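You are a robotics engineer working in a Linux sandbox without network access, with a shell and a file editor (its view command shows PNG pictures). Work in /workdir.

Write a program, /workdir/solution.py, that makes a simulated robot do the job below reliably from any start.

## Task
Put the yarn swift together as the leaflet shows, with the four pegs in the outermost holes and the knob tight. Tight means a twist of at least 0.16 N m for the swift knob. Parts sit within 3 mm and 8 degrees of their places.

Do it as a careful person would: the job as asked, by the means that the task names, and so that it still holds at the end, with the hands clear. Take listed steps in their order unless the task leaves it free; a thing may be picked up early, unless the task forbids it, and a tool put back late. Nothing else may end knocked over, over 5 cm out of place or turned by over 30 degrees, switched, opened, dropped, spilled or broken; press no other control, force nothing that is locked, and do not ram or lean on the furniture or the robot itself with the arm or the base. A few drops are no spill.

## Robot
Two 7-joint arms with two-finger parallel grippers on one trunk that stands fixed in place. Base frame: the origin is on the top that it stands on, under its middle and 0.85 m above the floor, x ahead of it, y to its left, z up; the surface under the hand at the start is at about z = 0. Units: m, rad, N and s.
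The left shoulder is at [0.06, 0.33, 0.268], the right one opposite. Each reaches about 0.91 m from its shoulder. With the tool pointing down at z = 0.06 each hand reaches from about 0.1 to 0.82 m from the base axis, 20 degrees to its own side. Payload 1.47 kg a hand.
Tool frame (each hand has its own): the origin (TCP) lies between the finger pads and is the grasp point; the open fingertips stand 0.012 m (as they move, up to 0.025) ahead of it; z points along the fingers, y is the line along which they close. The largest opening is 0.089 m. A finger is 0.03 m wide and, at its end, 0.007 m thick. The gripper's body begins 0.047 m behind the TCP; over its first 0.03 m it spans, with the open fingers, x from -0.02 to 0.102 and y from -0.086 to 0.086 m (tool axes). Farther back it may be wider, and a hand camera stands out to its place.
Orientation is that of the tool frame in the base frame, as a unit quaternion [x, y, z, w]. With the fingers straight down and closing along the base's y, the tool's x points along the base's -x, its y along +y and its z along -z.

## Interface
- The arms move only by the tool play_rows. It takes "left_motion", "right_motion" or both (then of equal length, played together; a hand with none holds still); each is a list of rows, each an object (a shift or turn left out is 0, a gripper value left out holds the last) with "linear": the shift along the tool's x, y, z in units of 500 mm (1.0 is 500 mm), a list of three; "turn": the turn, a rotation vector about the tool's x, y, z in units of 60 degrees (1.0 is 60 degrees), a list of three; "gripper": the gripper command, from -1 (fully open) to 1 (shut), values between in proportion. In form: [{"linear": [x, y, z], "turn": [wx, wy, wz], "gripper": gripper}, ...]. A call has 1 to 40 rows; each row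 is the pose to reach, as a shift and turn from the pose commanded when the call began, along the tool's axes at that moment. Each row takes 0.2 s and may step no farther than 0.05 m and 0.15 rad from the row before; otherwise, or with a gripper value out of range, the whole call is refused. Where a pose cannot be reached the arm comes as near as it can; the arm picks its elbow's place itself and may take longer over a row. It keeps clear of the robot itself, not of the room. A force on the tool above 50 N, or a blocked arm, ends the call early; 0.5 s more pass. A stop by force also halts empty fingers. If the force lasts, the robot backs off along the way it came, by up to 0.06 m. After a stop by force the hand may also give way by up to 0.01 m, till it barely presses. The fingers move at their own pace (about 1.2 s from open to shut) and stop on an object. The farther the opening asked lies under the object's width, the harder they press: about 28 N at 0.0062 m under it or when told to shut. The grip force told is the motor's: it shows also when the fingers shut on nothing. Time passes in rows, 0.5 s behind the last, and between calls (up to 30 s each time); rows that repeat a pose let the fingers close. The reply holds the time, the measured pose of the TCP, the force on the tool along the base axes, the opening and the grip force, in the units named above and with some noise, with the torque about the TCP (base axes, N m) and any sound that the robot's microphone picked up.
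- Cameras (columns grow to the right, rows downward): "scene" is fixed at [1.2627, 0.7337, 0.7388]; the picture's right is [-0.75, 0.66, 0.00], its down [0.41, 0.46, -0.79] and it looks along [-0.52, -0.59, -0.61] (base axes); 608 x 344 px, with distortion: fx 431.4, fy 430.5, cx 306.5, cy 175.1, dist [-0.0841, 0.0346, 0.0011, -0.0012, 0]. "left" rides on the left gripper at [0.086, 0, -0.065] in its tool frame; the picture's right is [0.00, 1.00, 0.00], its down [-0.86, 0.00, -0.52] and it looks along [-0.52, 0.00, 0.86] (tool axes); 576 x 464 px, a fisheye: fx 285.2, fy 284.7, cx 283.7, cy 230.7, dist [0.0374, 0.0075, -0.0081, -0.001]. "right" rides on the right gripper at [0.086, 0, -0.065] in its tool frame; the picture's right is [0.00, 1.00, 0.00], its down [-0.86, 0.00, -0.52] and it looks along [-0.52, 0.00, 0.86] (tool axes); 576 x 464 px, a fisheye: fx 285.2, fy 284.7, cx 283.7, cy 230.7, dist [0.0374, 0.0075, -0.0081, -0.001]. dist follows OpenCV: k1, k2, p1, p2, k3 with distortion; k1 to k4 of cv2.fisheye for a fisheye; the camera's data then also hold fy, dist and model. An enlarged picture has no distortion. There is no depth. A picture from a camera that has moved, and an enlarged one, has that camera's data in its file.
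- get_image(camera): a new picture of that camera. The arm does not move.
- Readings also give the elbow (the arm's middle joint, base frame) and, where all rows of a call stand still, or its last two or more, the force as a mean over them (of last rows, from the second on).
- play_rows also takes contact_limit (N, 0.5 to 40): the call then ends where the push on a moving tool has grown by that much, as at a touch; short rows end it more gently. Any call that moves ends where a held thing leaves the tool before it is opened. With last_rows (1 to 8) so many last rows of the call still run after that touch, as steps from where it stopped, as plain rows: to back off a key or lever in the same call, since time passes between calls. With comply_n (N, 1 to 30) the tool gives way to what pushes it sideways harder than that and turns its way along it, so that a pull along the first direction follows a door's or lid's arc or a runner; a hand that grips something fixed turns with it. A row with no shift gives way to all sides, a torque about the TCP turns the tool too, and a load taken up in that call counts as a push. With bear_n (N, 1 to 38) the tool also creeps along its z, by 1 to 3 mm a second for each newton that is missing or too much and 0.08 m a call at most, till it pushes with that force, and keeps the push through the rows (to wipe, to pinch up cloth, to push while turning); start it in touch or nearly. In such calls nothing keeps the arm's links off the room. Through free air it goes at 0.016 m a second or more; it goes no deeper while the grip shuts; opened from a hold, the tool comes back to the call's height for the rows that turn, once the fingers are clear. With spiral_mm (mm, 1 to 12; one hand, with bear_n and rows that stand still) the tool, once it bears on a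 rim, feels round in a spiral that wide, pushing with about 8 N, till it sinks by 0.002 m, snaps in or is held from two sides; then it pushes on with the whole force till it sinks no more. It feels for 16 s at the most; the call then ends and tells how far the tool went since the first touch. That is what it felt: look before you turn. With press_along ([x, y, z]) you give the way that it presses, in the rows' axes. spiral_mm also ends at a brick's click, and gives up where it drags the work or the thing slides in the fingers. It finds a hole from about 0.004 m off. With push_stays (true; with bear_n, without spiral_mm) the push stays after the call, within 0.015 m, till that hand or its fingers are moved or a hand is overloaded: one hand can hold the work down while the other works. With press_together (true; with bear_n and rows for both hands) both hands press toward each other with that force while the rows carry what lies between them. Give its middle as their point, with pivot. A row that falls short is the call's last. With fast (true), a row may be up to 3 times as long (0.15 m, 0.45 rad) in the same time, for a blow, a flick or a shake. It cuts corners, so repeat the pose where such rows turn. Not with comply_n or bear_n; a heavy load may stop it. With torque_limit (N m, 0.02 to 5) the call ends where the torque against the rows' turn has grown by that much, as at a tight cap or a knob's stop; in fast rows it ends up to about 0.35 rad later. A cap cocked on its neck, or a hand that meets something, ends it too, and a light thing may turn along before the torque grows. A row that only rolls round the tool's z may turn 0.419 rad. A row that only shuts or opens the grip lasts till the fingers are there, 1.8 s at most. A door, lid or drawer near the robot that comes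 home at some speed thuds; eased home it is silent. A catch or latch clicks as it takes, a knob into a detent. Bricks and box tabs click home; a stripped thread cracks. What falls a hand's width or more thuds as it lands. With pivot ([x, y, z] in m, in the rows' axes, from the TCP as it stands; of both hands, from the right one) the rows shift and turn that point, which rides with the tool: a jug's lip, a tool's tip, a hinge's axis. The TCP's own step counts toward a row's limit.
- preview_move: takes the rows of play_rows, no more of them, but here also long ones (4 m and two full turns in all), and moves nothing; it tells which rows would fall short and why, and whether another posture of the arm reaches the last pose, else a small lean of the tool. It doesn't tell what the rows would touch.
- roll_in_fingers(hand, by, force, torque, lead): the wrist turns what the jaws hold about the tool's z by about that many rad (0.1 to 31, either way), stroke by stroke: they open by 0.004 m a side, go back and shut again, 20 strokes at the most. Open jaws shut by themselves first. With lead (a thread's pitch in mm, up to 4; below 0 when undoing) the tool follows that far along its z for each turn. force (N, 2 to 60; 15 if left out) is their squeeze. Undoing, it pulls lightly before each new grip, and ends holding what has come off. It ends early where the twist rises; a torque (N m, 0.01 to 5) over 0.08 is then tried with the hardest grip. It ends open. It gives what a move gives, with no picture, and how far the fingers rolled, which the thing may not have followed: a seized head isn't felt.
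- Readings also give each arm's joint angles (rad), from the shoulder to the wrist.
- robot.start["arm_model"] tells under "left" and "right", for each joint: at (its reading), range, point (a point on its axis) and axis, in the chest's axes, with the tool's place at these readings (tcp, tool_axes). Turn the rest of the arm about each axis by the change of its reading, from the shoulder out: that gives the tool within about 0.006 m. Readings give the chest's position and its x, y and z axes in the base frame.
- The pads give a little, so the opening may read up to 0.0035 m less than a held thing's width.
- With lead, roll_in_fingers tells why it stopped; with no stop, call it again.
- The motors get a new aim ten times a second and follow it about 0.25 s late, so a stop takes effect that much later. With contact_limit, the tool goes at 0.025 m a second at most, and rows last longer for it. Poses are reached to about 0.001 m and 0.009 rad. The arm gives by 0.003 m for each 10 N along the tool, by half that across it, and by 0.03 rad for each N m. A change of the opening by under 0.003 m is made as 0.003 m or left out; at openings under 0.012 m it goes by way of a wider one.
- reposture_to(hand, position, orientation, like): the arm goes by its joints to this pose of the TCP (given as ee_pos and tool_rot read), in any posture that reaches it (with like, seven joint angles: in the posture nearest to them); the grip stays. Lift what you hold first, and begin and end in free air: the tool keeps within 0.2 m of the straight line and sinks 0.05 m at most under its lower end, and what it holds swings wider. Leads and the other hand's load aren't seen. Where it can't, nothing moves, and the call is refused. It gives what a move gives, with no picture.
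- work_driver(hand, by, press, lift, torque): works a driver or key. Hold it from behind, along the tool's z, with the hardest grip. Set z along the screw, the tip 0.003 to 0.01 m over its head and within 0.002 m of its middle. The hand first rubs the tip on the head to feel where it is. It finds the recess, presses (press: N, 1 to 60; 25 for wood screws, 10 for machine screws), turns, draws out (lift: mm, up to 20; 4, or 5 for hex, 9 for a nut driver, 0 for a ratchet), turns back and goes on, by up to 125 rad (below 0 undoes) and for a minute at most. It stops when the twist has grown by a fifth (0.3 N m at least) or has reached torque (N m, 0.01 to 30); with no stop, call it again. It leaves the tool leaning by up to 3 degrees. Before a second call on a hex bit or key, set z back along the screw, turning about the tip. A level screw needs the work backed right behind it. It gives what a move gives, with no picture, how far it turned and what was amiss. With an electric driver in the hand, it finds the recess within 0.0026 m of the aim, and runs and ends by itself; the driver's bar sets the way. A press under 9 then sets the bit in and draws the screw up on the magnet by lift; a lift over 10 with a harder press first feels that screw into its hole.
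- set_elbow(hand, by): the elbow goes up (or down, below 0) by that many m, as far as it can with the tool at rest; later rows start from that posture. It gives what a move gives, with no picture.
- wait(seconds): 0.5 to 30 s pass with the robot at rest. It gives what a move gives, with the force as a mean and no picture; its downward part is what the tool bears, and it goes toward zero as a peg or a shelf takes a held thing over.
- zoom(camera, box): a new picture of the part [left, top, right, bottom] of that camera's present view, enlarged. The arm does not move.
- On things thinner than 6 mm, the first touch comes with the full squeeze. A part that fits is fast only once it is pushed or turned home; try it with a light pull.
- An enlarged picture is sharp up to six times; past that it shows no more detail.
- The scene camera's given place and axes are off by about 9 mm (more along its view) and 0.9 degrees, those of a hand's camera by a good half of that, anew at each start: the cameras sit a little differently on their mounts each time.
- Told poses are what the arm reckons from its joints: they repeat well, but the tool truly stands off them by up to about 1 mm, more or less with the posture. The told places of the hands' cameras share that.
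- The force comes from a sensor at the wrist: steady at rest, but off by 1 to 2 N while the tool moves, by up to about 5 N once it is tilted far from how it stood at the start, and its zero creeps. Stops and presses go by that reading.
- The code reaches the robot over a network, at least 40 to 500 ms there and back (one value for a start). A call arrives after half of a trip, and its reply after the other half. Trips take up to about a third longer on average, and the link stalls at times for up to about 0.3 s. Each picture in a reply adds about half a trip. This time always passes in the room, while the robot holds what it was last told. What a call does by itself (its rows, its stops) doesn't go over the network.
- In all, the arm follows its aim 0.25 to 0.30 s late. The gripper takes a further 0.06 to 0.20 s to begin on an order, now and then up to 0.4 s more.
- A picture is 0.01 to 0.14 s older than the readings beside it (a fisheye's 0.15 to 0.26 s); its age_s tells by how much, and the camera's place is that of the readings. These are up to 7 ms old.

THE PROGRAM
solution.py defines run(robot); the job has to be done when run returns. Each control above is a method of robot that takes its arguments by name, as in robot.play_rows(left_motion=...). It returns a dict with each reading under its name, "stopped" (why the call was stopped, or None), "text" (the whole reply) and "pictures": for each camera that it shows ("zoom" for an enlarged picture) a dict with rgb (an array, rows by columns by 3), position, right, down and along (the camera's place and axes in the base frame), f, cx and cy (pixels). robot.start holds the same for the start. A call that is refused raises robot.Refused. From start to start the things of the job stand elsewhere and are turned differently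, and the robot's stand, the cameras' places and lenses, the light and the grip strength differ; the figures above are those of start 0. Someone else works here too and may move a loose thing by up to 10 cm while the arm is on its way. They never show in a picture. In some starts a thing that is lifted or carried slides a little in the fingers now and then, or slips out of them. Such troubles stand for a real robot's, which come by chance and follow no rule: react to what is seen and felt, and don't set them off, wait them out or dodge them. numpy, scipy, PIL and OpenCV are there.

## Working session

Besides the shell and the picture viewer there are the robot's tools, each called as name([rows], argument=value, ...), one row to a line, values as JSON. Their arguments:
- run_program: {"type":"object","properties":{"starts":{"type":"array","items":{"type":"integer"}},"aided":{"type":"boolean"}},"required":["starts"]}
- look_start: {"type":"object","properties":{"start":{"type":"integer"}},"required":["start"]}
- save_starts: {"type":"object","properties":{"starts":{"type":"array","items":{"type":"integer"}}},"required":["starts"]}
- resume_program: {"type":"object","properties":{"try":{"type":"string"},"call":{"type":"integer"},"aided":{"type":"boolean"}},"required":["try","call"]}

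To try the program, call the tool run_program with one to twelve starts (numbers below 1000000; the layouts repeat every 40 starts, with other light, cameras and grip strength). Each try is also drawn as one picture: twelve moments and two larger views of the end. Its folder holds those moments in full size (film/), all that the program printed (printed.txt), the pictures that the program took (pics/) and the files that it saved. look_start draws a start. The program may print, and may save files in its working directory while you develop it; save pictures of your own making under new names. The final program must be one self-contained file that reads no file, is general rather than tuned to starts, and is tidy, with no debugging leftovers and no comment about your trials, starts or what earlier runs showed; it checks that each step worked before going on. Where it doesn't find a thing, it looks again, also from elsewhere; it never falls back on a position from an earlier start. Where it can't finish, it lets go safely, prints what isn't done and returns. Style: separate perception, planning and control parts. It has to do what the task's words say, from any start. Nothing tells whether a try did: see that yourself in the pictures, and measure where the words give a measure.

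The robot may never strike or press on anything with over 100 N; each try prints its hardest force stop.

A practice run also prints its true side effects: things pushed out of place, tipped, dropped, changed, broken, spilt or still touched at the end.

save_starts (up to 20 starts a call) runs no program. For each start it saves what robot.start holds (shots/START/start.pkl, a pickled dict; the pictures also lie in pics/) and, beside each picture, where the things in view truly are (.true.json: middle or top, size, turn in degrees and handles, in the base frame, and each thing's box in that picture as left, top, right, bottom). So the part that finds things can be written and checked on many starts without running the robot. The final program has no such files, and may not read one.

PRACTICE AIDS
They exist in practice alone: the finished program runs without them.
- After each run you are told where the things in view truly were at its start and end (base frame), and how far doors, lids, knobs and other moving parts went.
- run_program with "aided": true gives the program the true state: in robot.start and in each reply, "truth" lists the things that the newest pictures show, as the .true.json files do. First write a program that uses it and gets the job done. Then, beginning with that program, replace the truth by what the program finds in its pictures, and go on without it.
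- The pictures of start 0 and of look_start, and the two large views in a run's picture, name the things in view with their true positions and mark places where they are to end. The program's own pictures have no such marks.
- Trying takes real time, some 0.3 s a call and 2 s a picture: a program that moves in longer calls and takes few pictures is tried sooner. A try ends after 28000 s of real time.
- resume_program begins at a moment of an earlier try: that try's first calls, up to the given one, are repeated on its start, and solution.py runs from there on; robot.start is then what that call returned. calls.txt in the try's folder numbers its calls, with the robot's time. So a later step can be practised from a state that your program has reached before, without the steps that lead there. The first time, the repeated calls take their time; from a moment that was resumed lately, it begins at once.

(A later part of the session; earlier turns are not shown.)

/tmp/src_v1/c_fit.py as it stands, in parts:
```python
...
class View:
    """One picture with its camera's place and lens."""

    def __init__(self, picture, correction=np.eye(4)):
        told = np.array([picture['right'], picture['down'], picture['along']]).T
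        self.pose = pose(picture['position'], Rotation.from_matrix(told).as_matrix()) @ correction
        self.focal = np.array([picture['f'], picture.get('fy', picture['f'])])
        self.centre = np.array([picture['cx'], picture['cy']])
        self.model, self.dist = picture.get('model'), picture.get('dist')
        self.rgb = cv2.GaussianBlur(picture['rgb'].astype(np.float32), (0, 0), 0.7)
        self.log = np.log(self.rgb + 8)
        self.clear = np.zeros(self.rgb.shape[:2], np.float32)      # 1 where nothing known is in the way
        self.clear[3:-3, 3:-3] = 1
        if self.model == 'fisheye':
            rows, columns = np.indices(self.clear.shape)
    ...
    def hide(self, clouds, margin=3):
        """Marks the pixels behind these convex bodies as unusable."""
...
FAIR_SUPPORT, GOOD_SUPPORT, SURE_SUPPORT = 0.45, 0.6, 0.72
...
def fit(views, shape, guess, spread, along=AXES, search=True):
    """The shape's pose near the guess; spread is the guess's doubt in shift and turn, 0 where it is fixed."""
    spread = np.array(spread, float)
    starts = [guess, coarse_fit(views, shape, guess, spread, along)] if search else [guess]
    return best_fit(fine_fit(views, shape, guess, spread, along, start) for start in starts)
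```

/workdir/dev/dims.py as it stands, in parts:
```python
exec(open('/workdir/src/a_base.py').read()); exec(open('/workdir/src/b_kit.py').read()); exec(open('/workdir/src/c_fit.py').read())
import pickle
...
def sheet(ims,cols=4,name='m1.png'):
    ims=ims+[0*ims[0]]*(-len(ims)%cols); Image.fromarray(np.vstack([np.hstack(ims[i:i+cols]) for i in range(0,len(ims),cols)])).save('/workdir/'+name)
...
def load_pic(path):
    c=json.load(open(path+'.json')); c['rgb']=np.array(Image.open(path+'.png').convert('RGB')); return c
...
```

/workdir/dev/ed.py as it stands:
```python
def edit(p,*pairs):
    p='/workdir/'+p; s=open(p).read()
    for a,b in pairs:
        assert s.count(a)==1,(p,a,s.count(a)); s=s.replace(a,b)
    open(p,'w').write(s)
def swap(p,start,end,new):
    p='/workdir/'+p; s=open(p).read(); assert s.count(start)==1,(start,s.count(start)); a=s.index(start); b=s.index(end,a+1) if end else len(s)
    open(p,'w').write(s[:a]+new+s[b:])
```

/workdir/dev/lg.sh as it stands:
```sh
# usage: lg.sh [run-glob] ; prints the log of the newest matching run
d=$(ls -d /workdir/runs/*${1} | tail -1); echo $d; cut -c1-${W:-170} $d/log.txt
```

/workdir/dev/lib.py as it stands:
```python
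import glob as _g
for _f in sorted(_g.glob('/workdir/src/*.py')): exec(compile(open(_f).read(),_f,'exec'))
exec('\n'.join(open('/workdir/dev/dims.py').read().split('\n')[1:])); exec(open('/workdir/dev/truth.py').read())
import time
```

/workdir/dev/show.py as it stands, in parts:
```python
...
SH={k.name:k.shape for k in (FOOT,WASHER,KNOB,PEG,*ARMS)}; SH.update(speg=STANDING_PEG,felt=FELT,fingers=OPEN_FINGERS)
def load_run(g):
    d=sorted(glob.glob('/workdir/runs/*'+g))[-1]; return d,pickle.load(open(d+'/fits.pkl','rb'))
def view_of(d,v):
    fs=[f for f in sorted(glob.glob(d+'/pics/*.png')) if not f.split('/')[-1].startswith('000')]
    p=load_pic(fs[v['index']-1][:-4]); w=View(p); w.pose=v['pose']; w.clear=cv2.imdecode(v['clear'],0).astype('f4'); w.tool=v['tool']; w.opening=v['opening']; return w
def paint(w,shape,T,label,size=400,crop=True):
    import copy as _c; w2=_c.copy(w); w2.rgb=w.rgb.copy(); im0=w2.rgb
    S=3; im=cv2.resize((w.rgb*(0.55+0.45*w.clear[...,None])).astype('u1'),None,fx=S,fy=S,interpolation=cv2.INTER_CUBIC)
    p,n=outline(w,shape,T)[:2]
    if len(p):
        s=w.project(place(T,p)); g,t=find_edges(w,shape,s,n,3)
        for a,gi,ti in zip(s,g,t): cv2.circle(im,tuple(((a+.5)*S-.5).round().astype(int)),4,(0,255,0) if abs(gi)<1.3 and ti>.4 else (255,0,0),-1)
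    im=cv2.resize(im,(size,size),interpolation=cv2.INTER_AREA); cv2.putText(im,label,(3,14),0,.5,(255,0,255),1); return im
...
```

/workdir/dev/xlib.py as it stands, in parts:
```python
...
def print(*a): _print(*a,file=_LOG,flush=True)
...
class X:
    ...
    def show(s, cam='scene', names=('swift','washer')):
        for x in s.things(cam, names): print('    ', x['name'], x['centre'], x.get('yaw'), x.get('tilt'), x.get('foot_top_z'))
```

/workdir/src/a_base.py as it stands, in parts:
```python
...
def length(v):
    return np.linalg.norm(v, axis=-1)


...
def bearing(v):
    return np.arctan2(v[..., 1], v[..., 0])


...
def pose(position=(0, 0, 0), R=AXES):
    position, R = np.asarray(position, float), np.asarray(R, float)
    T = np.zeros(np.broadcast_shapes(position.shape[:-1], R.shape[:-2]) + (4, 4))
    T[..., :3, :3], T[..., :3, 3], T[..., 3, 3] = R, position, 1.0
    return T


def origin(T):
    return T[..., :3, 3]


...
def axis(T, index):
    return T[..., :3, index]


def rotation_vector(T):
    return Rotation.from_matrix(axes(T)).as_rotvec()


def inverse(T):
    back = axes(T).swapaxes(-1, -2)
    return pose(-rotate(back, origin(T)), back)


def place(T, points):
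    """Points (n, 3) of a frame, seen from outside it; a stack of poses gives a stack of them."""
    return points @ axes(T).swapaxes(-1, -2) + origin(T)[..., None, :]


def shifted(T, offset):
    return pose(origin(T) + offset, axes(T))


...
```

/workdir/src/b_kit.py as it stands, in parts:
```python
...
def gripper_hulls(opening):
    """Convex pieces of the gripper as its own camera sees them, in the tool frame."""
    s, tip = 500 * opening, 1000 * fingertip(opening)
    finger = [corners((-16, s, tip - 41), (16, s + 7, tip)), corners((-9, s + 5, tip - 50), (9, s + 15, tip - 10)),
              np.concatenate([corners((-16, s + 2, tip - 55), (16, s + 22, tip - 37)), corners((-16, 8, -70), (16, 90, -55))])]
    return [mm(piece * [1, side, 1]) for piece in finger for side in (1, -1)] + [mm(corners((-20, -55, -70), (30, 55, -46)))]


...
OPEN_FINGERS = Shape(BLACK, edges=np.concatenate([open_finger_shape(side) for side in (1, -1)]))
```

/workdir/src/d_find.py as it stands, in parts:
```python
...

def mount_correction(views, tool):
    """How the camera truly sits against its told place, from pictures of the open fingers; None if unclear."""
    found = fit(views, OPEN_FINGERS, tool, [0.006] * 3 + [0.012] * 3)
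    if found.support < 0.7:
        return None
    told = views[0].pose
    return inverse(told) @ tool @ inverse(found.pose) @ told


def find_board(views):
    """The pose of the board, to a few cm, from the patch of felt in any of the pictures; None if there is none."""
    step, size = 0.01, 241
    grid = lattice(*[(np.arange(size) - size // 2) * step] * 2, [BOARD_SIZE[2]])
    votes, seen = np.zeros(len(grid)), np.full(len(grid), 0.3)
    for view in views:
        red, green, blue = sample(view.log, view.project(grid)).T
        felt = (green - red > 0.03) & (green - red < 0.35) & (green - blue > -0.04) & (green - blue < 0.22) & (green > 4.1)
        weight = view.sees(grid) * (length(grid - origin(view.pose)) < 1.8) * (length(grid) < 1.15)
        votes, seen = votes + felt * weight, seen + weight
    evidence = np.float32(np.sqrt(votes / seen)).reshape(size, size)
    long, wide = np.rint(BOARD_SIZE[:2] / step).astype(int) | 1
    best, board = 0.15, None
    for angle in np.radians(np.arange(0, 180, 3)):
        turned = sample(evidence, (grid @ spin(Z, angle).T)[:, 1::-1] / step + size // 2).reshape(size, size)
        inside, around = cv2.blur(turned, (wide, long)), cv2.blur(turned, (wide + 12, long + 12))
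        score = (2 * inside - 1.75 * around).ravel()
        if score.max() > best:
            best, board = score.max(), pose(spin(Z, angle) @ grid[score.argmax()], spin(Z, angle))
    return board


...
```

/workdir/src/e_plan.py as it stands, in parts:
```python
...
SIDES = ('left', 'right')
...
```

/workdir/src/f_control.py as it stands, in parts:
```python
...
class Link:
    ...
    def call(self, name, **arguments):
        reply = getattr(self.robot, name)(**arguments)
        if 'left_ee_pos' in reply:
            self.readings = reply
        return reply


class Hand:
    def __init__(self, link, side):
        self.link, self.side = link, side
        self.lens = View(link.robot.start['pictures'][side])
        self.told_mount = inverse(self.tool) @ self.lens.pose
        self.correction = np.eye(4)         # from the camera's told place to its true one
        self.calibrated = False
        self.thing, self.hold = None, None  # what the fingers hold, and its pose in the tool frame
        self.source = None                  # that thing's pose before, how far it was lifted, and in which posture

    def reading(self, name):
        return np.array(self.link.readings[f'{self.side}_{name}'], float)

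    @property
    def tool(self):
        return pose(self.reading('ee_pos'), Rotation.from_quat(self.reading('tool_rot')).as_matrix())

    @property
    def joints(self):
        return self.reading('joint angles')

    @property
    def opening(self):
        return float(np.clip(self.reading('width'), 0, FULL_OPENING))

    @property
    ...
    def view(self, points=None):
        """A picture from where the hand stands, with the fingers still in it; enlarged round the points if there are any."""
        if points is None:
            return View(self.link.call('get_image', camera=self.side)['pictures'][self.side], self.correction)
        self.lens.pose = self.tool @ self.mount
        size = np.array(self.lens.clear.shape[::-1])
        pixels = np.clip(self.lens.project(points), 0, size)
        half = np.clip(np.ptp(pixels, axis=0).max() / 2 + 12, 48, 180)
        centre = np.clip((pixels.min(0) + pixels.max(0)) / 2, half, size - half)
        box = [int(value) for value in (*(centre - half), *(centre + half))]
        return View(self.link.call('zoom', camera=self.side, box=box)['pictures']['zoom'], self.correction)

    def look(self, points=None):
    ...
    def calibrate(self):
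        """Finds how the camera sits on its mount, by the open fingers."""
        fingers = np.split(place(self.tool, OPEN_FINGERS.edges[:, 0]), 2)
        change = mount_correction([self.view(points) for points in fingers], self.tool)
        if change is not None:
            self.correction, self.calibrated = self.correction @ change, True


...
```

```bash
cd /workdir && cat > /tmp/t21.py <<'EOF'
exec(open('/workdir/dev/show.py').read().split("if __name__")[0])
for run in sys.argv[1:]:
    d,F=load_run(run); print(run)
    fs=[f for f in sorted(glob.glob(d+'/pics/*.png')) if not f.split('/')[-1].startswith('000')]
    seen=set()
    for i,f in enumerate(F):
        for v in f['views']:
            if v['index'] in seen or not v['index']: continue
            seen.add(v['index']); p=load_pic(fs[v['index']-1][:-4]); w=View(p); T=inverse(v['tool'])@w.pose; U=inverse(v['tool'])@v['pose']
            if len(seen)%4==1 or v['model']: print(v['index'],fs[v['index']-1][-13:],f['name'][:6],origin(T)*1000,origin(U)*1000,'dir',np.degrees(rotation_vector(T)) if v['model'] else '', 'yaw %.0f'%np.degrees(bearing(axis(v['tool'],0))))
EOF
python3 /tmp/t21.py 018_start4 | head -50; cat runs/018_start4/pics/011_left.json | head -c 900
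```

```text
018_start4
1 /001_zoom.png finger [ 85.9   0.4 -64.1] [ 85.9   0.4 -64.1] dir  yaw 180
7 /011_left.png felt [ 85.65   0.16 -64.56] [ 87.26  -2.03 -65.78] dir [-24.31 -24.42  87.57] yaw -150
11 /015_zoom.png speg [ 85.65   0.16 -64.56] [ 87.27  -2.03 -65.78] dir  yaw -150
15 /019_zoom.png speg [ 85.65   0.16 -64.56] [ 87.26  -2.03 -65.78] dir  yaw -150
21 /026_zoom.png knob [ 85.65   0.16 -64.56] [ 87.26  -2.03 -65.78] dir  yaw -150
26 /035_zoom.png speg [ 86.08  -0.37 -64.04] [ 87.68  -2.57 -65.27] dir  yaw -60
31 /043_zoom.png speg [ 85.67   0.13 -64.37] [ 87.28  -2.07 -65.59] dir  yaw 180
36 /051_zoom.png speg [ 86.88  -0.11 -64.18] [ 88.49  -2.3  -65.4 ] dir  yaw 30
40 /070_zoom.png washer [ 86.98  -0.06 -64.31] [ 88.59  -2.26 -65.53] dir  yaw 7
44 /215_zoom.png washer [ 87.33   0.04 -64.13] [ 88.94  -2.16 -65.34] dir  yaw 22
48 /238_zoom.png arm wi [ 86.6   -0.68 -64.14] [ 88.2   -2.89 -65.36] dir  yaw -45
50 /248_left.png arm wi [ 85.9   -0.09 -64.64] [ 87.51  -2.28 -65.86] dir [-24.34 -24.37  87.53] yaw -90
52 /262_zoom.png arm wi [ 86.43  -0.14 -63.96] [ 88.04  -2.33 -65.18] dir  yaw -45
53 /270_left.png arm wi [ 85.97  -0.9  -64.41] [ 87.58  -3.09 -65.63] dir [-24.46 -24.34  87.58] yaw -90
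56 /282_zoom.png arm wi [ 86.5   -0.56 -63.97] [ 88.11  -2.76 -65.19] dir  yaw -45
60 /308_zoom.png arm wi [ 86.09  -1.1  -65.63] [ 81.48  -1.44 -56.33] dir  yaw -45
64 /322_zoom.png foot [ 85.21  -0.88 -65.28] [ 80.59  -1.2  -55.97] dir  yaw -97
65 323_right.png arm wi [ 85.24  -0.87 -65.18] [ 80.62  -1.2  -55.88] dir [-24.48 -24.32  87.56] yaw -97
68 /343_zoom.png washer [ 86.09  -0.9  -65.47] [ 81.48  -1.24 -56.17] dir  yaw -30
72 /379_zoom.png washer [ 86.97   1.02 -65.91] [ 82.34   0.67 -56.61] dir  yaw 75
76 /418_zoom.png knob [ 86.32  -1.23 -65.89] [ 81.71  -1.57 -56.58] dir  yaw -45
80 /441_zoom.png knob [ 86.88  -1.05 -65.21] [ 82.26  -1.39 -55.91] dir  yaw -15
86 /455_zoom.png knob [ 85.16  -0.09 -65.71] [ 80.56  -0.43 -56.4 ] dir  yaw -150
91 /462_zoom.png knob [ 87.48  -0.64 -65.08] [ 82.85  -1.   -55.79] dir  yaw -0
96 /469_zoom.png knob [ 86.6   -1.26 -65.64] [ 81.99  -1.6  -56.34] dir  yaw -30
101 /476_zoom.png knob [ 87.62  -0.24 -65.08] [ 82.99  -0.58 -55.78] dir  yaw 30
107 /487_zoom.png knob [ 87.19   1.   -65.45] [ 82.55   0.65 -56.16] dir  yaw 90
112 /494_zoom.png knob [ 87.45   0.54 -65.51] [ 82.84   0.19 -56.21] dir  yaw 60
117 /501_zoom.png knob [ 85.32  -1.03 -65.56] [ 80.72  -1.36 -56.25] dir  yaw -90
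122 /515_zoom.png knob [ 87.77  -0.8  -65.39] [ 83.13  -1.13 -56.1 ] dir  yaw 22
126 /533_zoom.png foot [ 87.45  -0.46 -65.74] [ 82.84  -0.81 -56.43] dir  yaw 22
130 /599_zoom.png knob [ 86.47  -1.07 -65.59] [ 81.85  -1.41 -56.29] dir  yaw -60
136 /609_zoom.png knob [ 85.19   0.36 -65.62] [ 80.58   0.03 -56.32] dir  yaw -150
141 /616_zoom.png knob [ 87.83  -0.63 -64.99] [ 83.21  -0.97 -55.69] dir  yaw 0
146 /624_zoom.png knob [ 86.54  -1.25 -65.57] [ 81.92  -1.6  -56.27] dir  yaw -30
151 /631_zoom.png knob [ 87.92  -0.03 -65.13] [ 83.3   -0.38 -55.83] dir  yaw 30
156 /638_zoom.png knob [ 85.2    0.93 -65.7 ] [ 80.59   0.58 -56.39] dir  yaw -180
161 /645_zoom.png knob [ 87.11   1.2  -65.65] [ 82.51   0.85 -56.34] dir  yaw 90
167 /655_zoom.png knob [ 85.12  -1.03 -65.96] [ 80.52  -1.38 -56.65] dir  yaw -90
172 /665_zoom.png knob [ 85.72  -1.19 -65.46] [ 81.11  -1.53 -56.16] dir  yaw -90
{"position": [0.3024, -0.2633, 0.3477], "right": [-0.4984, 0.867, 0.0008], "down": [0.8669, 0.4983, 0.0175], "along": [0.0148, 0.0094, -0.9998], "f": 285.2, "cx": 283.7, "cy": 230.7, "fy": 284.7, "dist": [0.0374, 0.0075, -0.0081, -0.001], "model": "fisheye", "age_s": 0.187}
```

```bash
cd /workdir && cat > /tmp/e3.py <<'EOF'
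exec(open('/workdir/dev/ed.py').read())
edit('src/c_fit.py',('''    """One picture with its camera's place and lens."""

    def __init__(self, picture, correction=np.eye(4)):
        told = np.array([picture['right'], picture['down'], picture['along']]).T
        self.pose = pose(picture['position'], Rotation.from_matrix(told).as_matrix()) @ correction
''','''    """One picture with its lens and its camera's pose: the told one, unless a better one is given."""

    def __init__(self, picture, camera=None):
        told = np.array([picture['right'], picture['down'], picture['along']]).T
        self.pose = pose(picture['position'], Rotation.from_matrix(told).as_matrix()) if camera is None else camera
'''))
swap('src/d_find.py','def mount_correction(','def find_board(','''def find_mount(views, tool):
    """The camera's pose in the tool frame, from its pictures of the open fingers; None if they are unclear."""
    found = fit(views, OPEN_FINGERS, tool, [0.006] * 3 + [0.012] * 3)
    return inverse(found.pose) @ views[0].pose if found.support > SURE_SUPPORT else None


''')
edit('src/f_control.py',("""        self.told_mount = inverse(self.tool) @ self.lens.pose
        self.correction = np.eye(4)         # from the camera's told place to its true one
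""","""        self.mount = inverse(self.tool) @ self.lens.pose
"""),("""    @property
    def mount(self):
        return self.told_mount @ self.correction

""",""),
("""        if points is None:
            return View(self.link.call('get_image', camera=self.side)['pictures'][self.side], self.correction)
        self.lens.pose = self.tool @ self.mount
""","""        if points is None:
            picture = self.link.call('get_image', camera=self.side)['pictures'][self.side]
            return View(picture, self.tool @ self.mount)
        self.lens.pose = self.tool @ self.mount
"""),("""        return View(self.link.call('zoom', camera=self.side, box=box)['pictures']['zoom'], self.correction)
""","""        picture = self.link.call('zoom', camera=self.side, box=box)['pictures']['zoom']
        return View(picture, self.tool @ self.mount)
"""),("""        change = mount_correction([self.view(points) for points in fingers], self.tool)
        if change is not None:
            self.correction, self.calibrated = self.correction @ change, True
""","""        mount = find_mount([self.view(points) for points in fingers], self.tool)
        if mount is not None:
            self.mount, self.calibrated = mount, True
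"""))
EOF
python3 /tmp/e3.py; cat > /tmp/t22.py <<'EOF'
exec(open('/workdir/dev/show.py').read().split("if __name__")[0])
d,F=load_run(sys.argv[1]); M={}
for h,f in zip(SIDES,F[:2]): M[h]=inverse(f['pose'])@f['views'][0]['pose']
def fixed(v):
    w=view_of(d,v); m=min(M.values(),key=lambda m:length(origin(inverse(w.tool)@w.pose)-origin(m))); old=w.pose; w.pose=w.tool@m
    return w,origin(w.pose)-origin(old)
ims=[]
for i in map(int,sys.argv[2:]):
    f=F[i]; w,sh=fixed(f['views'][0]); held=f['spread'][1]==0.0003; g=f['guess']
    if held: w.clear[:]=1; w.clear[:3]=0; w.clear[-3:]=0; w.hide([place(w.tool,h) for h in gripper_hulls(w.opening)])
    r=fit([w],SH[f['name']],g if held else shifted(g,sh),f['spread'],f['along']); H=lambda T:'%s p%.1f'%(origin(inverse(w.tool)@T)*1000,np.degrees(np.arcsin(axis(inverse(w.tool)@T,2)[0])))
    print(i,f['name'][-8:],'%.2f->%.2f'%(f['support'],r.support),'guess',H(g),'old',H(f['pose']),'new',H(r.pose),origin(r.pose)*1000)
    ims.append(paint(w,SH[f['name']],r.pose,'f%d %.2f'%(i,r.support),350))
sheet(ims[:12],4)
EOF
W=120 sh dev/lg.sh 018_start4 | sed -n '/=== washer/,/=== arm/p' | grep -E ' f[0-9]+ ' | head; python3 /tmp/t22.py 018_start4 44 45 46 48 50 91 92 94 100 101 102 103
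```

```text
   42      f43 p37 washer sup 1.00 (282.4 -149.5 13.7) yaw 0.0 tilt 0.0 d [0.2 0.5 0.2] err [ 1.4  0.5 -0.3]
   47     f44 p38 washer sup 0.97 (282.8 -149.9 14.1) yaw 0.0 tilt 0.3 d [ 0.3 -0.4  0.4] err [1.8 0.1 0.1]
   52      f45 p39 washer sup 0.64 (278.4 -146.3 40.8) yaw 150.0 tilt 1.9 d [-4.6  3.5 -3.2] err [-3.6  2.7 -3.2]
   57      f46 p40 washer sup 0.62 (326.6 -239.1 127.6) yaw -172.5 tilt 0.7 d [-0.6 -0.2 -0.9] err [-5.4 -0.1 -4.4]
   57     f47 p41 foot sup 0.96 (328.7 -237.7 9.1) yaw 0.0 tilt 0.0 d [ 0.6  1.1 -0.3] err [1.7 0.3 0.1]
  171      f48 p42 washer sup 0.73 (331.4 -236.6 131.8) yaw -165.0 tilt 1.6 d [2.9 0.9 4. ] err [-2.6  0.4 -2.2]
  171     f49 p43 foot sup 0.94 (328.6 -237.7 9.1) yaw 0.0 tilt 0.0 d [-0.1  0.   0. ] err [1.6 0.3 0.1]
  240      f50 p44 washer sup 0.96 (331.8 -236.2 130.2) yaw -157.7 tilt 0.9 d [3.5 1.  2.5] err [0.8 0.8 0.2]
  240     f51 p45 foot sup 0.94 (328.9 -237.7 9.0) yaw 0.0 tilt 0.0 d [ 0.3 -0.  -0.1] err [0.9 1.3 0. ]
  259     f52 p46 washer sup 1.00 (329.0 -238.1 59.3) yaw -157.7 tilt 0.3 d [ 0.1 -0.3  0.3] err [1.  0.9 0.3]
44 washer 0.97->0.97 guess [ 1.08  0.08 22.06] p-8.1 old [ 1.52  0.25 21.64] p-8.4 new [ 0.55  0.74 21.72] p-8.4 [ 281.71 -149.83   14.13]
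45 washer 0.64->0.93 guess [ 1.51  0.   21.85] p-8.4 old [-3.69 -0.77 25.82] p-6.2 new [ 0.49  0.06 21.9 ] p-8.4 [ 282.07 -149.4    44.06]
46 washer 0.62->0.60 guess [-3.69 -0.77 25.82] p-6.2 old [-4.2  -0.62 26.75] p-5.7 new [-5.56 -0.06 27.39] p-5.6 [ 325.28 -239.88  127.07]
48 washer 0.73->0.44 guess [-4.2  -0.62 26.75] p-5.7 old [-1.56 -0.78 22.5 ] p-4.1 new [-3.17 -0.1  23.85] p-1.5 [ 329.89 -237.72  130.59]
50 washer 0.96->0.87 guess [-1.56 -0.78 22.5 ] p-4.1 old [ 1.89 -0.34 19.72] p-5.0 new [-0.41 -0.1  20.86] p-4.1 [ 329.69 -237.35  129.22]
91 washer 0.25->0.59 guess [10.45 -0.   22.37] p-30.2 old [10.58 -0.08 21.96] p-30.6 new [ 6.35 -0.11 24.82] p-27.9 [ 174.77 -418.85   33.73]
92 washer 0.35->0.62 guess [10.45  0.   22.37] p-30.2 old [15.71 -0.3  16.56] p-30.5 new [ 4.6  -0.32 26.79] p-29.4 [ 321.42 -237.8   127.03]
94 washer 0.85->0.88 guess [10.45  0.   22.37] p-30.2 old [ 9.39  0.02 22.7 ] p-30.2 new [ 8.72 -0.13 22.33] p-30.6 [ 328.76 -237.63  127.62]
100 knob 0.81->0.80 guess [-6.16  0.42 16.53] p-0.3 old [-6.12  0.58 16.61] p0.1 new [-7.04  2.64 16.8 ] p0.1 [ 381.22 -328.7    19.43]
101 knob 0.46->0.83 guess [-6.12  0.   16.61] p0.1 old [-10.85  -0.82  20.77] p6.0 new [-7.46  0.02 17.09] p-0.1 [ 382.49 -326.26   48.84]
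102 knob 0.64->0.82 guess [-6.12  0.   16.61] p0.1 old [-7.53 -1.13 17.2 ] p6.4 new [-6.29 -0.11 14.93] p1.5 [ 327.79 -236.83  134.16]
103 foot 0.90->0.86 guess [ -7.05  -0.17 140.85] p0.1 old [ -4.68  -0.28 140.45] p0.1 new [ -6.17   1.58 140.22] p0.1 [ 327.75 -238.27    8.87]
```

View /workdir/m1.png

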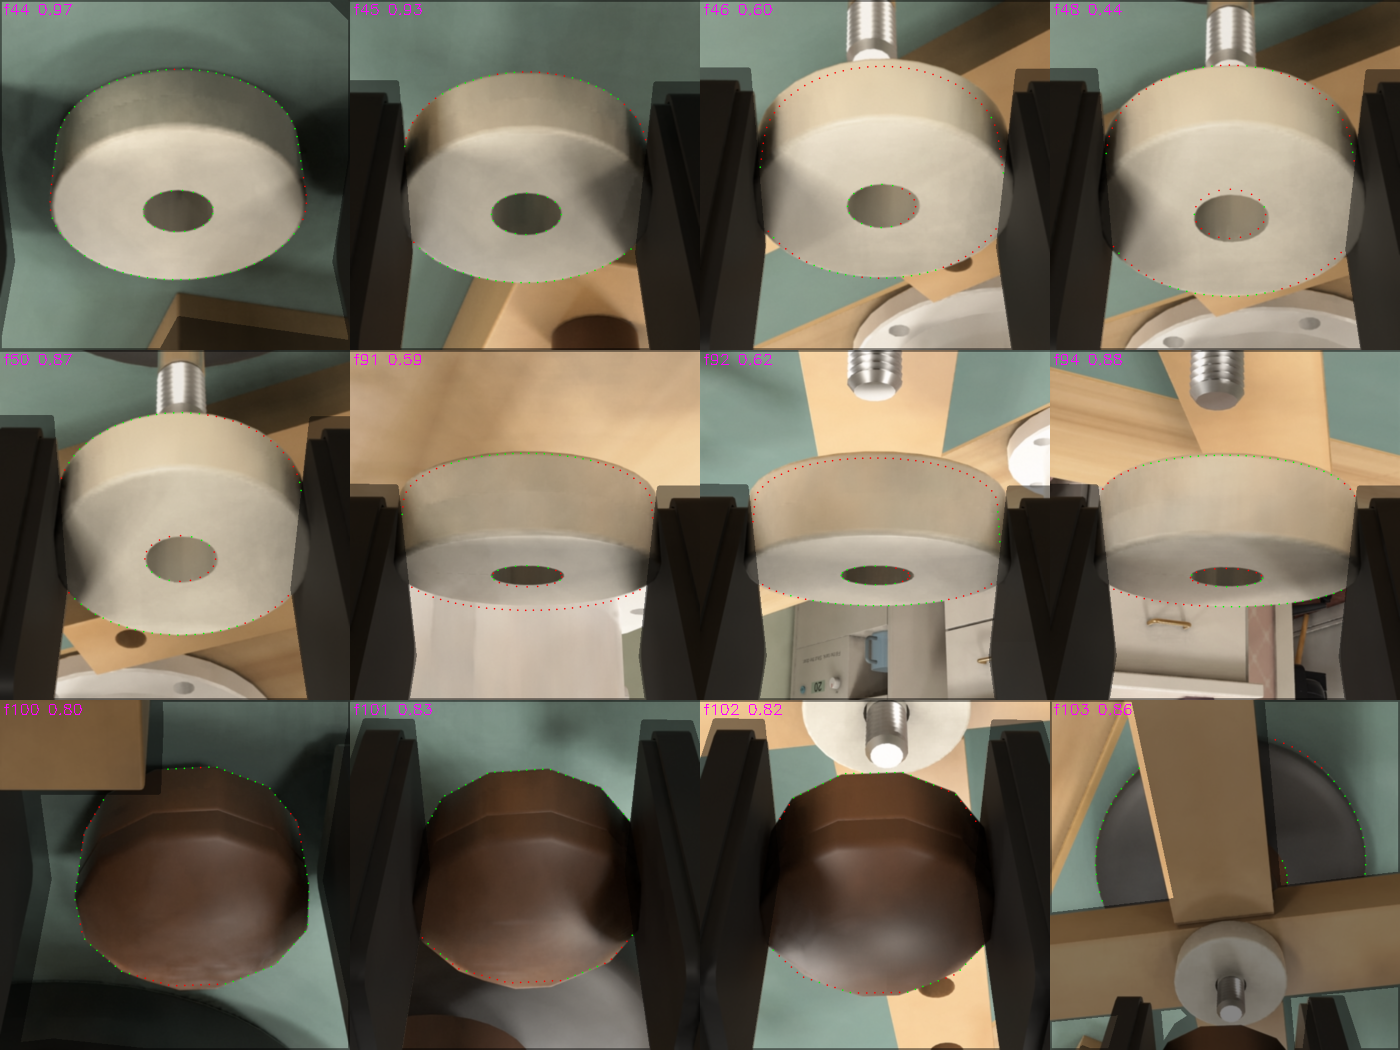

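```bash
cd /workdir && ls && wc -l src/*
```

```text
dev
dump.py
m1.png
m2.png
pics
runs
shots
solution.py
src
start0
  135 src/a_base.py
  192 src/b_kit.py
  197 src/c_fit.py
  241 src/d_find.py
  565 src/e_plan.py
  347 src/f_control.py
  302 src/g_job.py
 1979 total
```

```bash
cd /workdir && cat src/a_*.py src/b_*.py
```

```text
"""Puts the yarn swift together: washer, both arms, washer, knob, then the four pegs.

The file has four parts: the kit's dimensions, perception (pictures to poses), planning (poses to
arm postures) and control (postures to robot calls, and the job itself).
Poses are 4 x 4 matrices in the base frame; units are m, rad and N.
"""
import contextlib
import copy
import itertools
from dataclasses import dataclass, field

import cv2
import numpy as np
from scipy.spatial.transform import Rotation

# ======================================================================================
# Geometry
# ======================================================================================

X, Y, Z = AXES = np.eye(3)


def dot(a, b):
    return np.sum(a * b, axis=-1)


def length(v):
    return np.linalg.norm(v, axis=-1)


def unit(v):
    v = np.asarray(v, float)
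    return v / np.maximum(length(v), 1e-12)[..., None]


def level(v):
    """The horizontal part of a vector."""
    return np.asarray(v) * [1.0, 1.0, 0.0]


def bearing(v):
    return np.arctan2(v[..., 1], v[..., 0])


def heading(angle):
    """The horizontal unit vector with this bearing."""
    return np.stack([np.cos(angle), np.sin(angle), np.zeros_like(angle)], -1)


def wrap(angle, period=2 * np.pi):
    return (angle + period / 2) % period - period / 2


def angle_between(a, b):
    return np.arccos(np.clip(dot(unit(a), unit(b)), -1, 1))


def angle_about(axis, a, b):
    """The turn about the axis that takes a nearest to b."""
    return np.arctan2(dot(axis, np.cross(a, b)), dot(a, b) - dot(a, axis) * dot(b, axis))


def spin(axis, angle=1.0):
    """Rotation matrices about the axes, by the angles times the axes' lengths."""
    turn = (length(axis) * np.asarray(angle, float))[..., None, None]
    cross = np.cross(AXES, unit(axis)[..., None, :])
    return AXES + np.sin(turn) * cross + (1 - np.cos(turn)) * (cross @ cross)


def swing(a, b):
    """The least rotation that takes direction a to direction b."""
    return spin(unit(np.cross(a, b)), angle_between(a, b))


def rotate(R, v):
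    return np.einsum('...ij,...j->...i', R, v)


def pose(position=(0, 0, 0), R=AXES):
    position, R = np.asarray(position, float), np.asarray(R, float)
    T = np.zeros(np.broadcast_shapes(position.shape[:-1], R.shape[:-2]) + (4, 4))
    T[..., :3, :3], T[..., :3, 3], T[..., 3, 3] = R, position, 1.0
    return T


def origin(T):
    return T[..., :3, 3]


def axes(T):
    return T[..., :3, :3]


def axis(T, index):
    return T[..., :3, index]


def rotation_vector(T):
    return Rotation.from_matrix(axes(T)).as_rotvec()


def inverse(T):
    back = axes(T).swapaxes(-1, -2)
    return pose(-rotate(back, origin(T)), back)


def place(T, points):
    """Points (n, 3) of a frame, seen from outside it; a stack of poses gives a stack of them."""
    return points @ axes(T).swapaxes(-1, -2) + origin(T)[..., None, :]


def shifted(T, offset):
    return pose(origin(T) + offset, axes(T))


def at_height(T, height):
    return shifted(T, (height - T[2, 3]) * Z)


def nudged(T, change, along=AXES):
    """T shifted by change[:3] and turned about its origin by change[3:], along the given axes."""
    return pose(origin(T) + change[..., :3] @ along.T, spin(change[..., 3:] @ along.T) @ axes(T))


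def ring(radius, height, count=48):
    return radius * heading(np.arange(count) * 2 * np.pi / count) + height * Z


def corners(low, high):
    return np.array(list(itertools.product(*zip(low, high))), float)


def lattice(*values):
    """All combinations of the values, one to a row."""
    return np.stack(np.meshgrid(*values, indexing='ij'), -1).reshape(-1, len(values))


# ======================================================================================
# The kit and the gripper: dimensions and shapes
# ======================================================================================

BOARD_SIZE = np.array([0.66, 0.25, 0.009])
RACK_HEIGHT, RACK_WIDTH, RACK_OVERHANG = 0.022, 0.04, 0.025
HUB_TOP, SPINDLE_TOP = 0.045, 0.098             # above the foot's sole
WASHER_HEIGHT, ARM_HEIGHT, KNOB_HEIGHT = 0.010, 0.020, 0.023
CROSS_BOTTOM = HUB_TOP + WASHER_HEIGHT
HOLES = np.array([0.110, 0.145, 0.180])         # from an arm's middle, on both sides
PEG_LENGTH, TENON = 0.113, 0.017
KNOB_SEAT = 0.0045                              # how far the knob sinks on the spindle before the thread
THREAD_LEAD = 1.25                              # mm

FULL_OPENING = 0.0889
PAD_HALF_WIDTH, PAD_INSET, PAD_LENGTH = 0.014, 0.002, 0.037
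EYE = np.array([0.086, 0.0, -0.065])            # the hand's camera, in the tool frame

# Weights on log red, green and blue under which a material stands out from its surroundings.
WHITE, BROWN, WOOD = (1.0, -2.0, 2.0), (3.0, -5.3, 2.0), (0.5, 1.5, -1.0)
BLACK, TEAL = (-0.3, -0.4, -0.3), (-2.0, 2.0, 0.0)


def mm(*values):
    return np.array(values[0] if len(values) == 1 else values, float) / 1000


def lathe(*profile, count=48):
    """A convex body of revolution from (radius, height) pairs in mm."""
    return np.concatenate([ring(*mm(pair), count) for pair in profile])


def straight_edge(a, b, outward, face=(0, 0, 0), count=8):
    """Rows of point, tangent, direction out of the material, and normal of the face that shows the edge."""
    points = a + (b - a) * (np.arange(count)[:, None] + 0.5) / count
    return np.stack(np.broadcast_arrays(points, unit(b - a), np.array(outward, float), np.array(face, float)), 1)


def hole_edge(centre, radius, face, count=20):
    spokes = ring(1.0, 0.0, count)
    return np.stack(np.broadcast_arrays(centre + radius * spokes, np.cross(Z, spokes), -spokes, face), 1)


@dataclass(eq=False)
class Shape:
    """How a thing looks: its tone, groups of convex bodies that each give one outline, fixed edges, and telling marks."""
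    tone: tuple
    bodies: list = field(default_factory=list)
    edges: np.ndarray = field(default_factory=lambda: np.zeros((0, 4, 3)))
    marks: np.ndarray = field(default_factory=lambda: np.zeros((0, 4, 3)))


@dataclass(eq=False)
class Solid:
    """A box, or a cylinder about its z, that takes up room."""
    pose: np.ndarray
    half: np.ndarray
    round: bool = False

    def distance(self, points, margin=0.0):
        """Signed distance to the points, with the solid widened (not heightened) by the margin."""
        x, y, z = np.moveaxis(np.abs((points - origin(self.pose)) @ axes(self.pose)), -1, 0)
        x, y = (np.hypot(x, y), -1.0) if self.round else (x, y)
        x, y, z = x - self.half[0] - margin, y - self.half[1] - margin, z - self.half[2]
        outside = np.sqrt(np.maximum(x, 0) ** 2 + np.maximum(y, 0) ** 2 + np.maximum(z, 0) ** 2)
        return outside + np.minimum(np.maximum(np.maximum(x, y), z), 0)

    def hull(self):
        if self.round:
            return place(self.pose, np.concatenate([ring(self.half[0], s * self.half[2], 16) for s in (1, -1)]))
        along = np.linspace(-1, 1, 21)
        return place(self.pose, lattice(along, [-1, 1], [-1, 1]) * self.half)


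def cylinder(radius, bottom, top):
    return Solid(pose(mm(0, 0, (bottom + top) / 2)), mm(radius, radius, (top - bottom) / 2), True)


@dataclass(eq=False)
class Kind:
    """A kind of part. Its frame has z up as the part sits in the finished swift."""
    name: str
    shape: Shape
    solids: list
    probes: np.ndarray              # pairs of points, one on the part and one beside it
    height: float
    width: float = 0.0              # between the pads
    grip_span: tuple = (0, 0)       # the heights between which the pads can hold it
    leans: tuple = (0,)             # degrees by which the tool may lean from its axis, either way
    turns: int = 1                  # from how many sides round its z it is taken
    turn_doubt: float = 0.0         # how loosely a guess knows its turn about z; 0 where that does not show


def spokes(inner, outer, count=12):
    return np.stack([lathe(inner, count=count), lathe(outer, count=count)], 1)


def arm_kind(name, notch):
    """An arm with its notch up (1) or down (-1)."""
    edges, holes, probes = [], [], []
    for face in (1, -1):
        z, gap = 10 * face, 18 * (face == notch)
        holes.append(hole_edge(mm(0, 0, 0 if gap else z), 0.0046, face * Z))
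        for end in (1, -1):
            holes += [hole_edge(end * r * X + mm(0, 0, z), 0.0053, face * Z) for r in HOLES]
            edges += [straight_edge(mm(end * gap, y, z), mm(end * 200, y, z), y * Y / 15, face * Z, 30) for y in (15, -15)]
            edges.append(straight_edge(mm(end * 200, -15, z), mm(end * 200, 15, z), end * X, face * Z, 6))
    for x in np.concatenate([HOLES, -HOLES]):
        probes.append(spokes((10, 10), (0, 10), 4) + x * X)
    shape = Shape(WOOD, edges=np.concatenate(edges), marks=np.concatenate(holes))
    return Kind(name, shape, [Solid(pose(), mm(200, 15, 10))], np.concatenate(probes), ARM_HEIGHT,
                0.030, (-0.009, 0.0) if notch > 0 else (0.001, 0.010), (0, 8, 15), 2, 0.02)


FOOT = Kind('foot', Shape(BROWN, [[lathe((57.6, 0), (57.6, 13.5), count=64)],
                                  [lathe((24, 18.3), (19, 26.3)), lathe((19, 26.3), (19, 44.5), (18.5, 45))]]),
            [cylinder(58, 0, 17), cylinder(22, 0, 45), cylinder(4, 0, 98)],
            np.concatenate([spokes((50, 14), (68, 5)), spokes((14, 35), (42, 16), 6)]), 0.0)
WASHER = Kind('washer', Shape(WHITE, [[lathe((16.6, -5), (16.97, -4.6), (16.97, 4.6), (16.6, 5))]],
                              marks=np.concatenate([hole_edge(mm(0, 0, 5 * s), 0.00462, s * Z) for s in (1, -1)])),
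              [cylinder(17, -5, 5)], spokes((11, 5), (24, 0)), WASHER_HEIGHT, 0.034, (-0.004, 0.005), (0, 8, 15, 22, 30), 48)
KNOB = Kind('knob', Shape(BROWN, [[lathe((16.95, -4.5), (16.9, 7.4), (16.25, 8.3), (2, 11.3), count=12) @ spin(Z, np.pi / 12)]]),
            [cylinder(17, -11.5, 11.5)], spokes((10, 5), (24, 0)), KNOB_HEIGHT, 0.033, (-0.008, 0.008),
            (0, 12, 25, 40), 48, 0.2)
PEG = Kind('peg', Shape(BROWN, [[lathe((8.45, -39.5), (8.45, 49), (7.2, 52), (3.1, 56.5)),
                                 lathe((5, -39.5), (5, -55.3), (3.8, -56.5))]]),
           [cylinder(8.5, -56.5, 56.5)], np.concatenate([spokes((2, z), (15, z), 4) for z in (5, 45, -30, 25, -12)]),
           PEG_LENGTH, 0.017, (0.018, 0.049), (0, 12, 24, 35, 46, 60, 75, 90), 24)
STANDING_PEG = Shape(BROWN, [PEG.shape.bodies[0][:1]])
LOWER_ARM, UPPER_ARM = ARMS = arm_kind('arm with the notch up', 1), arm_kind('arm with the notch down', -1)
HOLE = Kind('hole', Shape(WOOD), [], spokes((10, 0), (0, 0), 8), 0.0)

FELT = Shape(TEAL, edges=np.concatenate(
    [straight_edge(mm(-326, y, 0), mm(326, y, 0), y * Y / 121, count=40) for y in (121, -121)] +
    [straight_edge(mm(x, -121, 0), mm(x, 121, 0), x * X / 326, count=24) for x in (326, -326)]))


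@dataclass(eq=False)
class Thing:
    kind: Kind
    pose: np.ndarray

    def solids(self):
        return [Solid(self.pose @ s.pose, s.half, s.round) for s in self.kind.solids]

    def hull(self):
        return np.concatenate([solid.hull() for solid in self.solids()])


def fingertip(opening):
    """How far the fingertips stand ahead of the TCP."""
    return np.sqrt(0.055 ** 2 - (opening / 2 - 0.009) ** 2) - 0.0303


def finger_spheres(opening):
    """Rows of x, y, z and radius that cover both fingers and their links, in the tool frame."""
    s, tip = 500 * opening, 1000 * fingertip(opening)
    pivot, elbow = np.array([0, s + 11, tip - 46, 9]), np.array([0, 46 + 0.72 * s, -38 - 0.5 * s, 9])
    finger = np.concatenate([
        lattice([-12.5, -6, 0, 6, 12.5], [s + 3.5], tip - np.array([3.5, 11, 19, 28, 38]), [3.5]),
        lattice([-3.5, 3.5], [s + 9.5], tip - np.array([16, 26, 36]), [5]),
        np.linspace(pivot, elbow, 5), np.linspace(elbow, [0, 45, -78, 10], 4)[1:],
        np.linspace(pivot, [0, 20, -62, 15], 4)[1:]])
    return np.concatenate([finger, finger * [1, -1, 1, 1]]) / 1000


PALM_SPHERES = np.concatenate([
    lattice([-12, 4, 21], np.linspace(-44, 44, 7), [-55], [8]), lattice([4], [-30, 0, 30], [-74], [25]),
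    lattice([0], [-22, 22], [-100], [33]), lattice([0], [-14, 14], [-128], [40]), [[0, 5, -165, 48]],
    lattice([-44], [-7, 7], [-96, -110], [15]),
    [[84, 0, -83, 16], [95, 0, -77, 15], [99, 0, -90, 16], [70, 0, -99, 18], [50, 0, -110, 20]]]) / 1000


def gripper_hulls(opening):
    """Convex pieces of the gripper as its own camera sees them, in the tool frame."""
    s, tip = 500 * opening, 1000 * fingertip(opening)
    finger = [corners((-16, s, tip - 41), (16, s + 7, tip)), corners((-9, s + 5, tip - 50), (9, s + 15, tip - 10)),
              np.concatenate([corners((-16, s + 2, tip - 55), (16, s + 22, tip - 37)), corners((-16, 8, -70), (16, 90, -55))])]
    return [mm(piece * [1, side, 1]) for piece in finger for side in (1, -1)] + [mm(corners((-20, -55, -70), (30, 55, -46)))]


def open_finger_shape(side):
    """The silhouette of one fully open finger, which the hand's camera is set by."""
    edges = [((16.26, 51.22, 7.88), (16.34, 51.22, -4.12), Y, 14), ((15.24, 47.2, 10.57), (15.24, 50.6, 10.57), Z, 10),
             ((11.46, 44.31, 10.45), (-10.54, 44.31, 10.3), -Y, 18), ((-14.04, 44.31, 6.68), (-13.84, 44.31, -23.32), -Y, 24),
             ((8.03, 58.31, -1.17), (8.19, 58.31, -25.17), Y, 22), ((-15.36, 47, -27.98), (-15.36, 49.4, -27.98), -X, 8)]
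    return np.concatenate([straight_edge(mm(a), mm(b), outward, count=count) for a, b, outward, count in edges]) * [1, side, 1]


OPEN_FINGERS = Shape(BLACK, edges=np.concatenate([open_finger_shape(side) for side in (1, -1)]))
```

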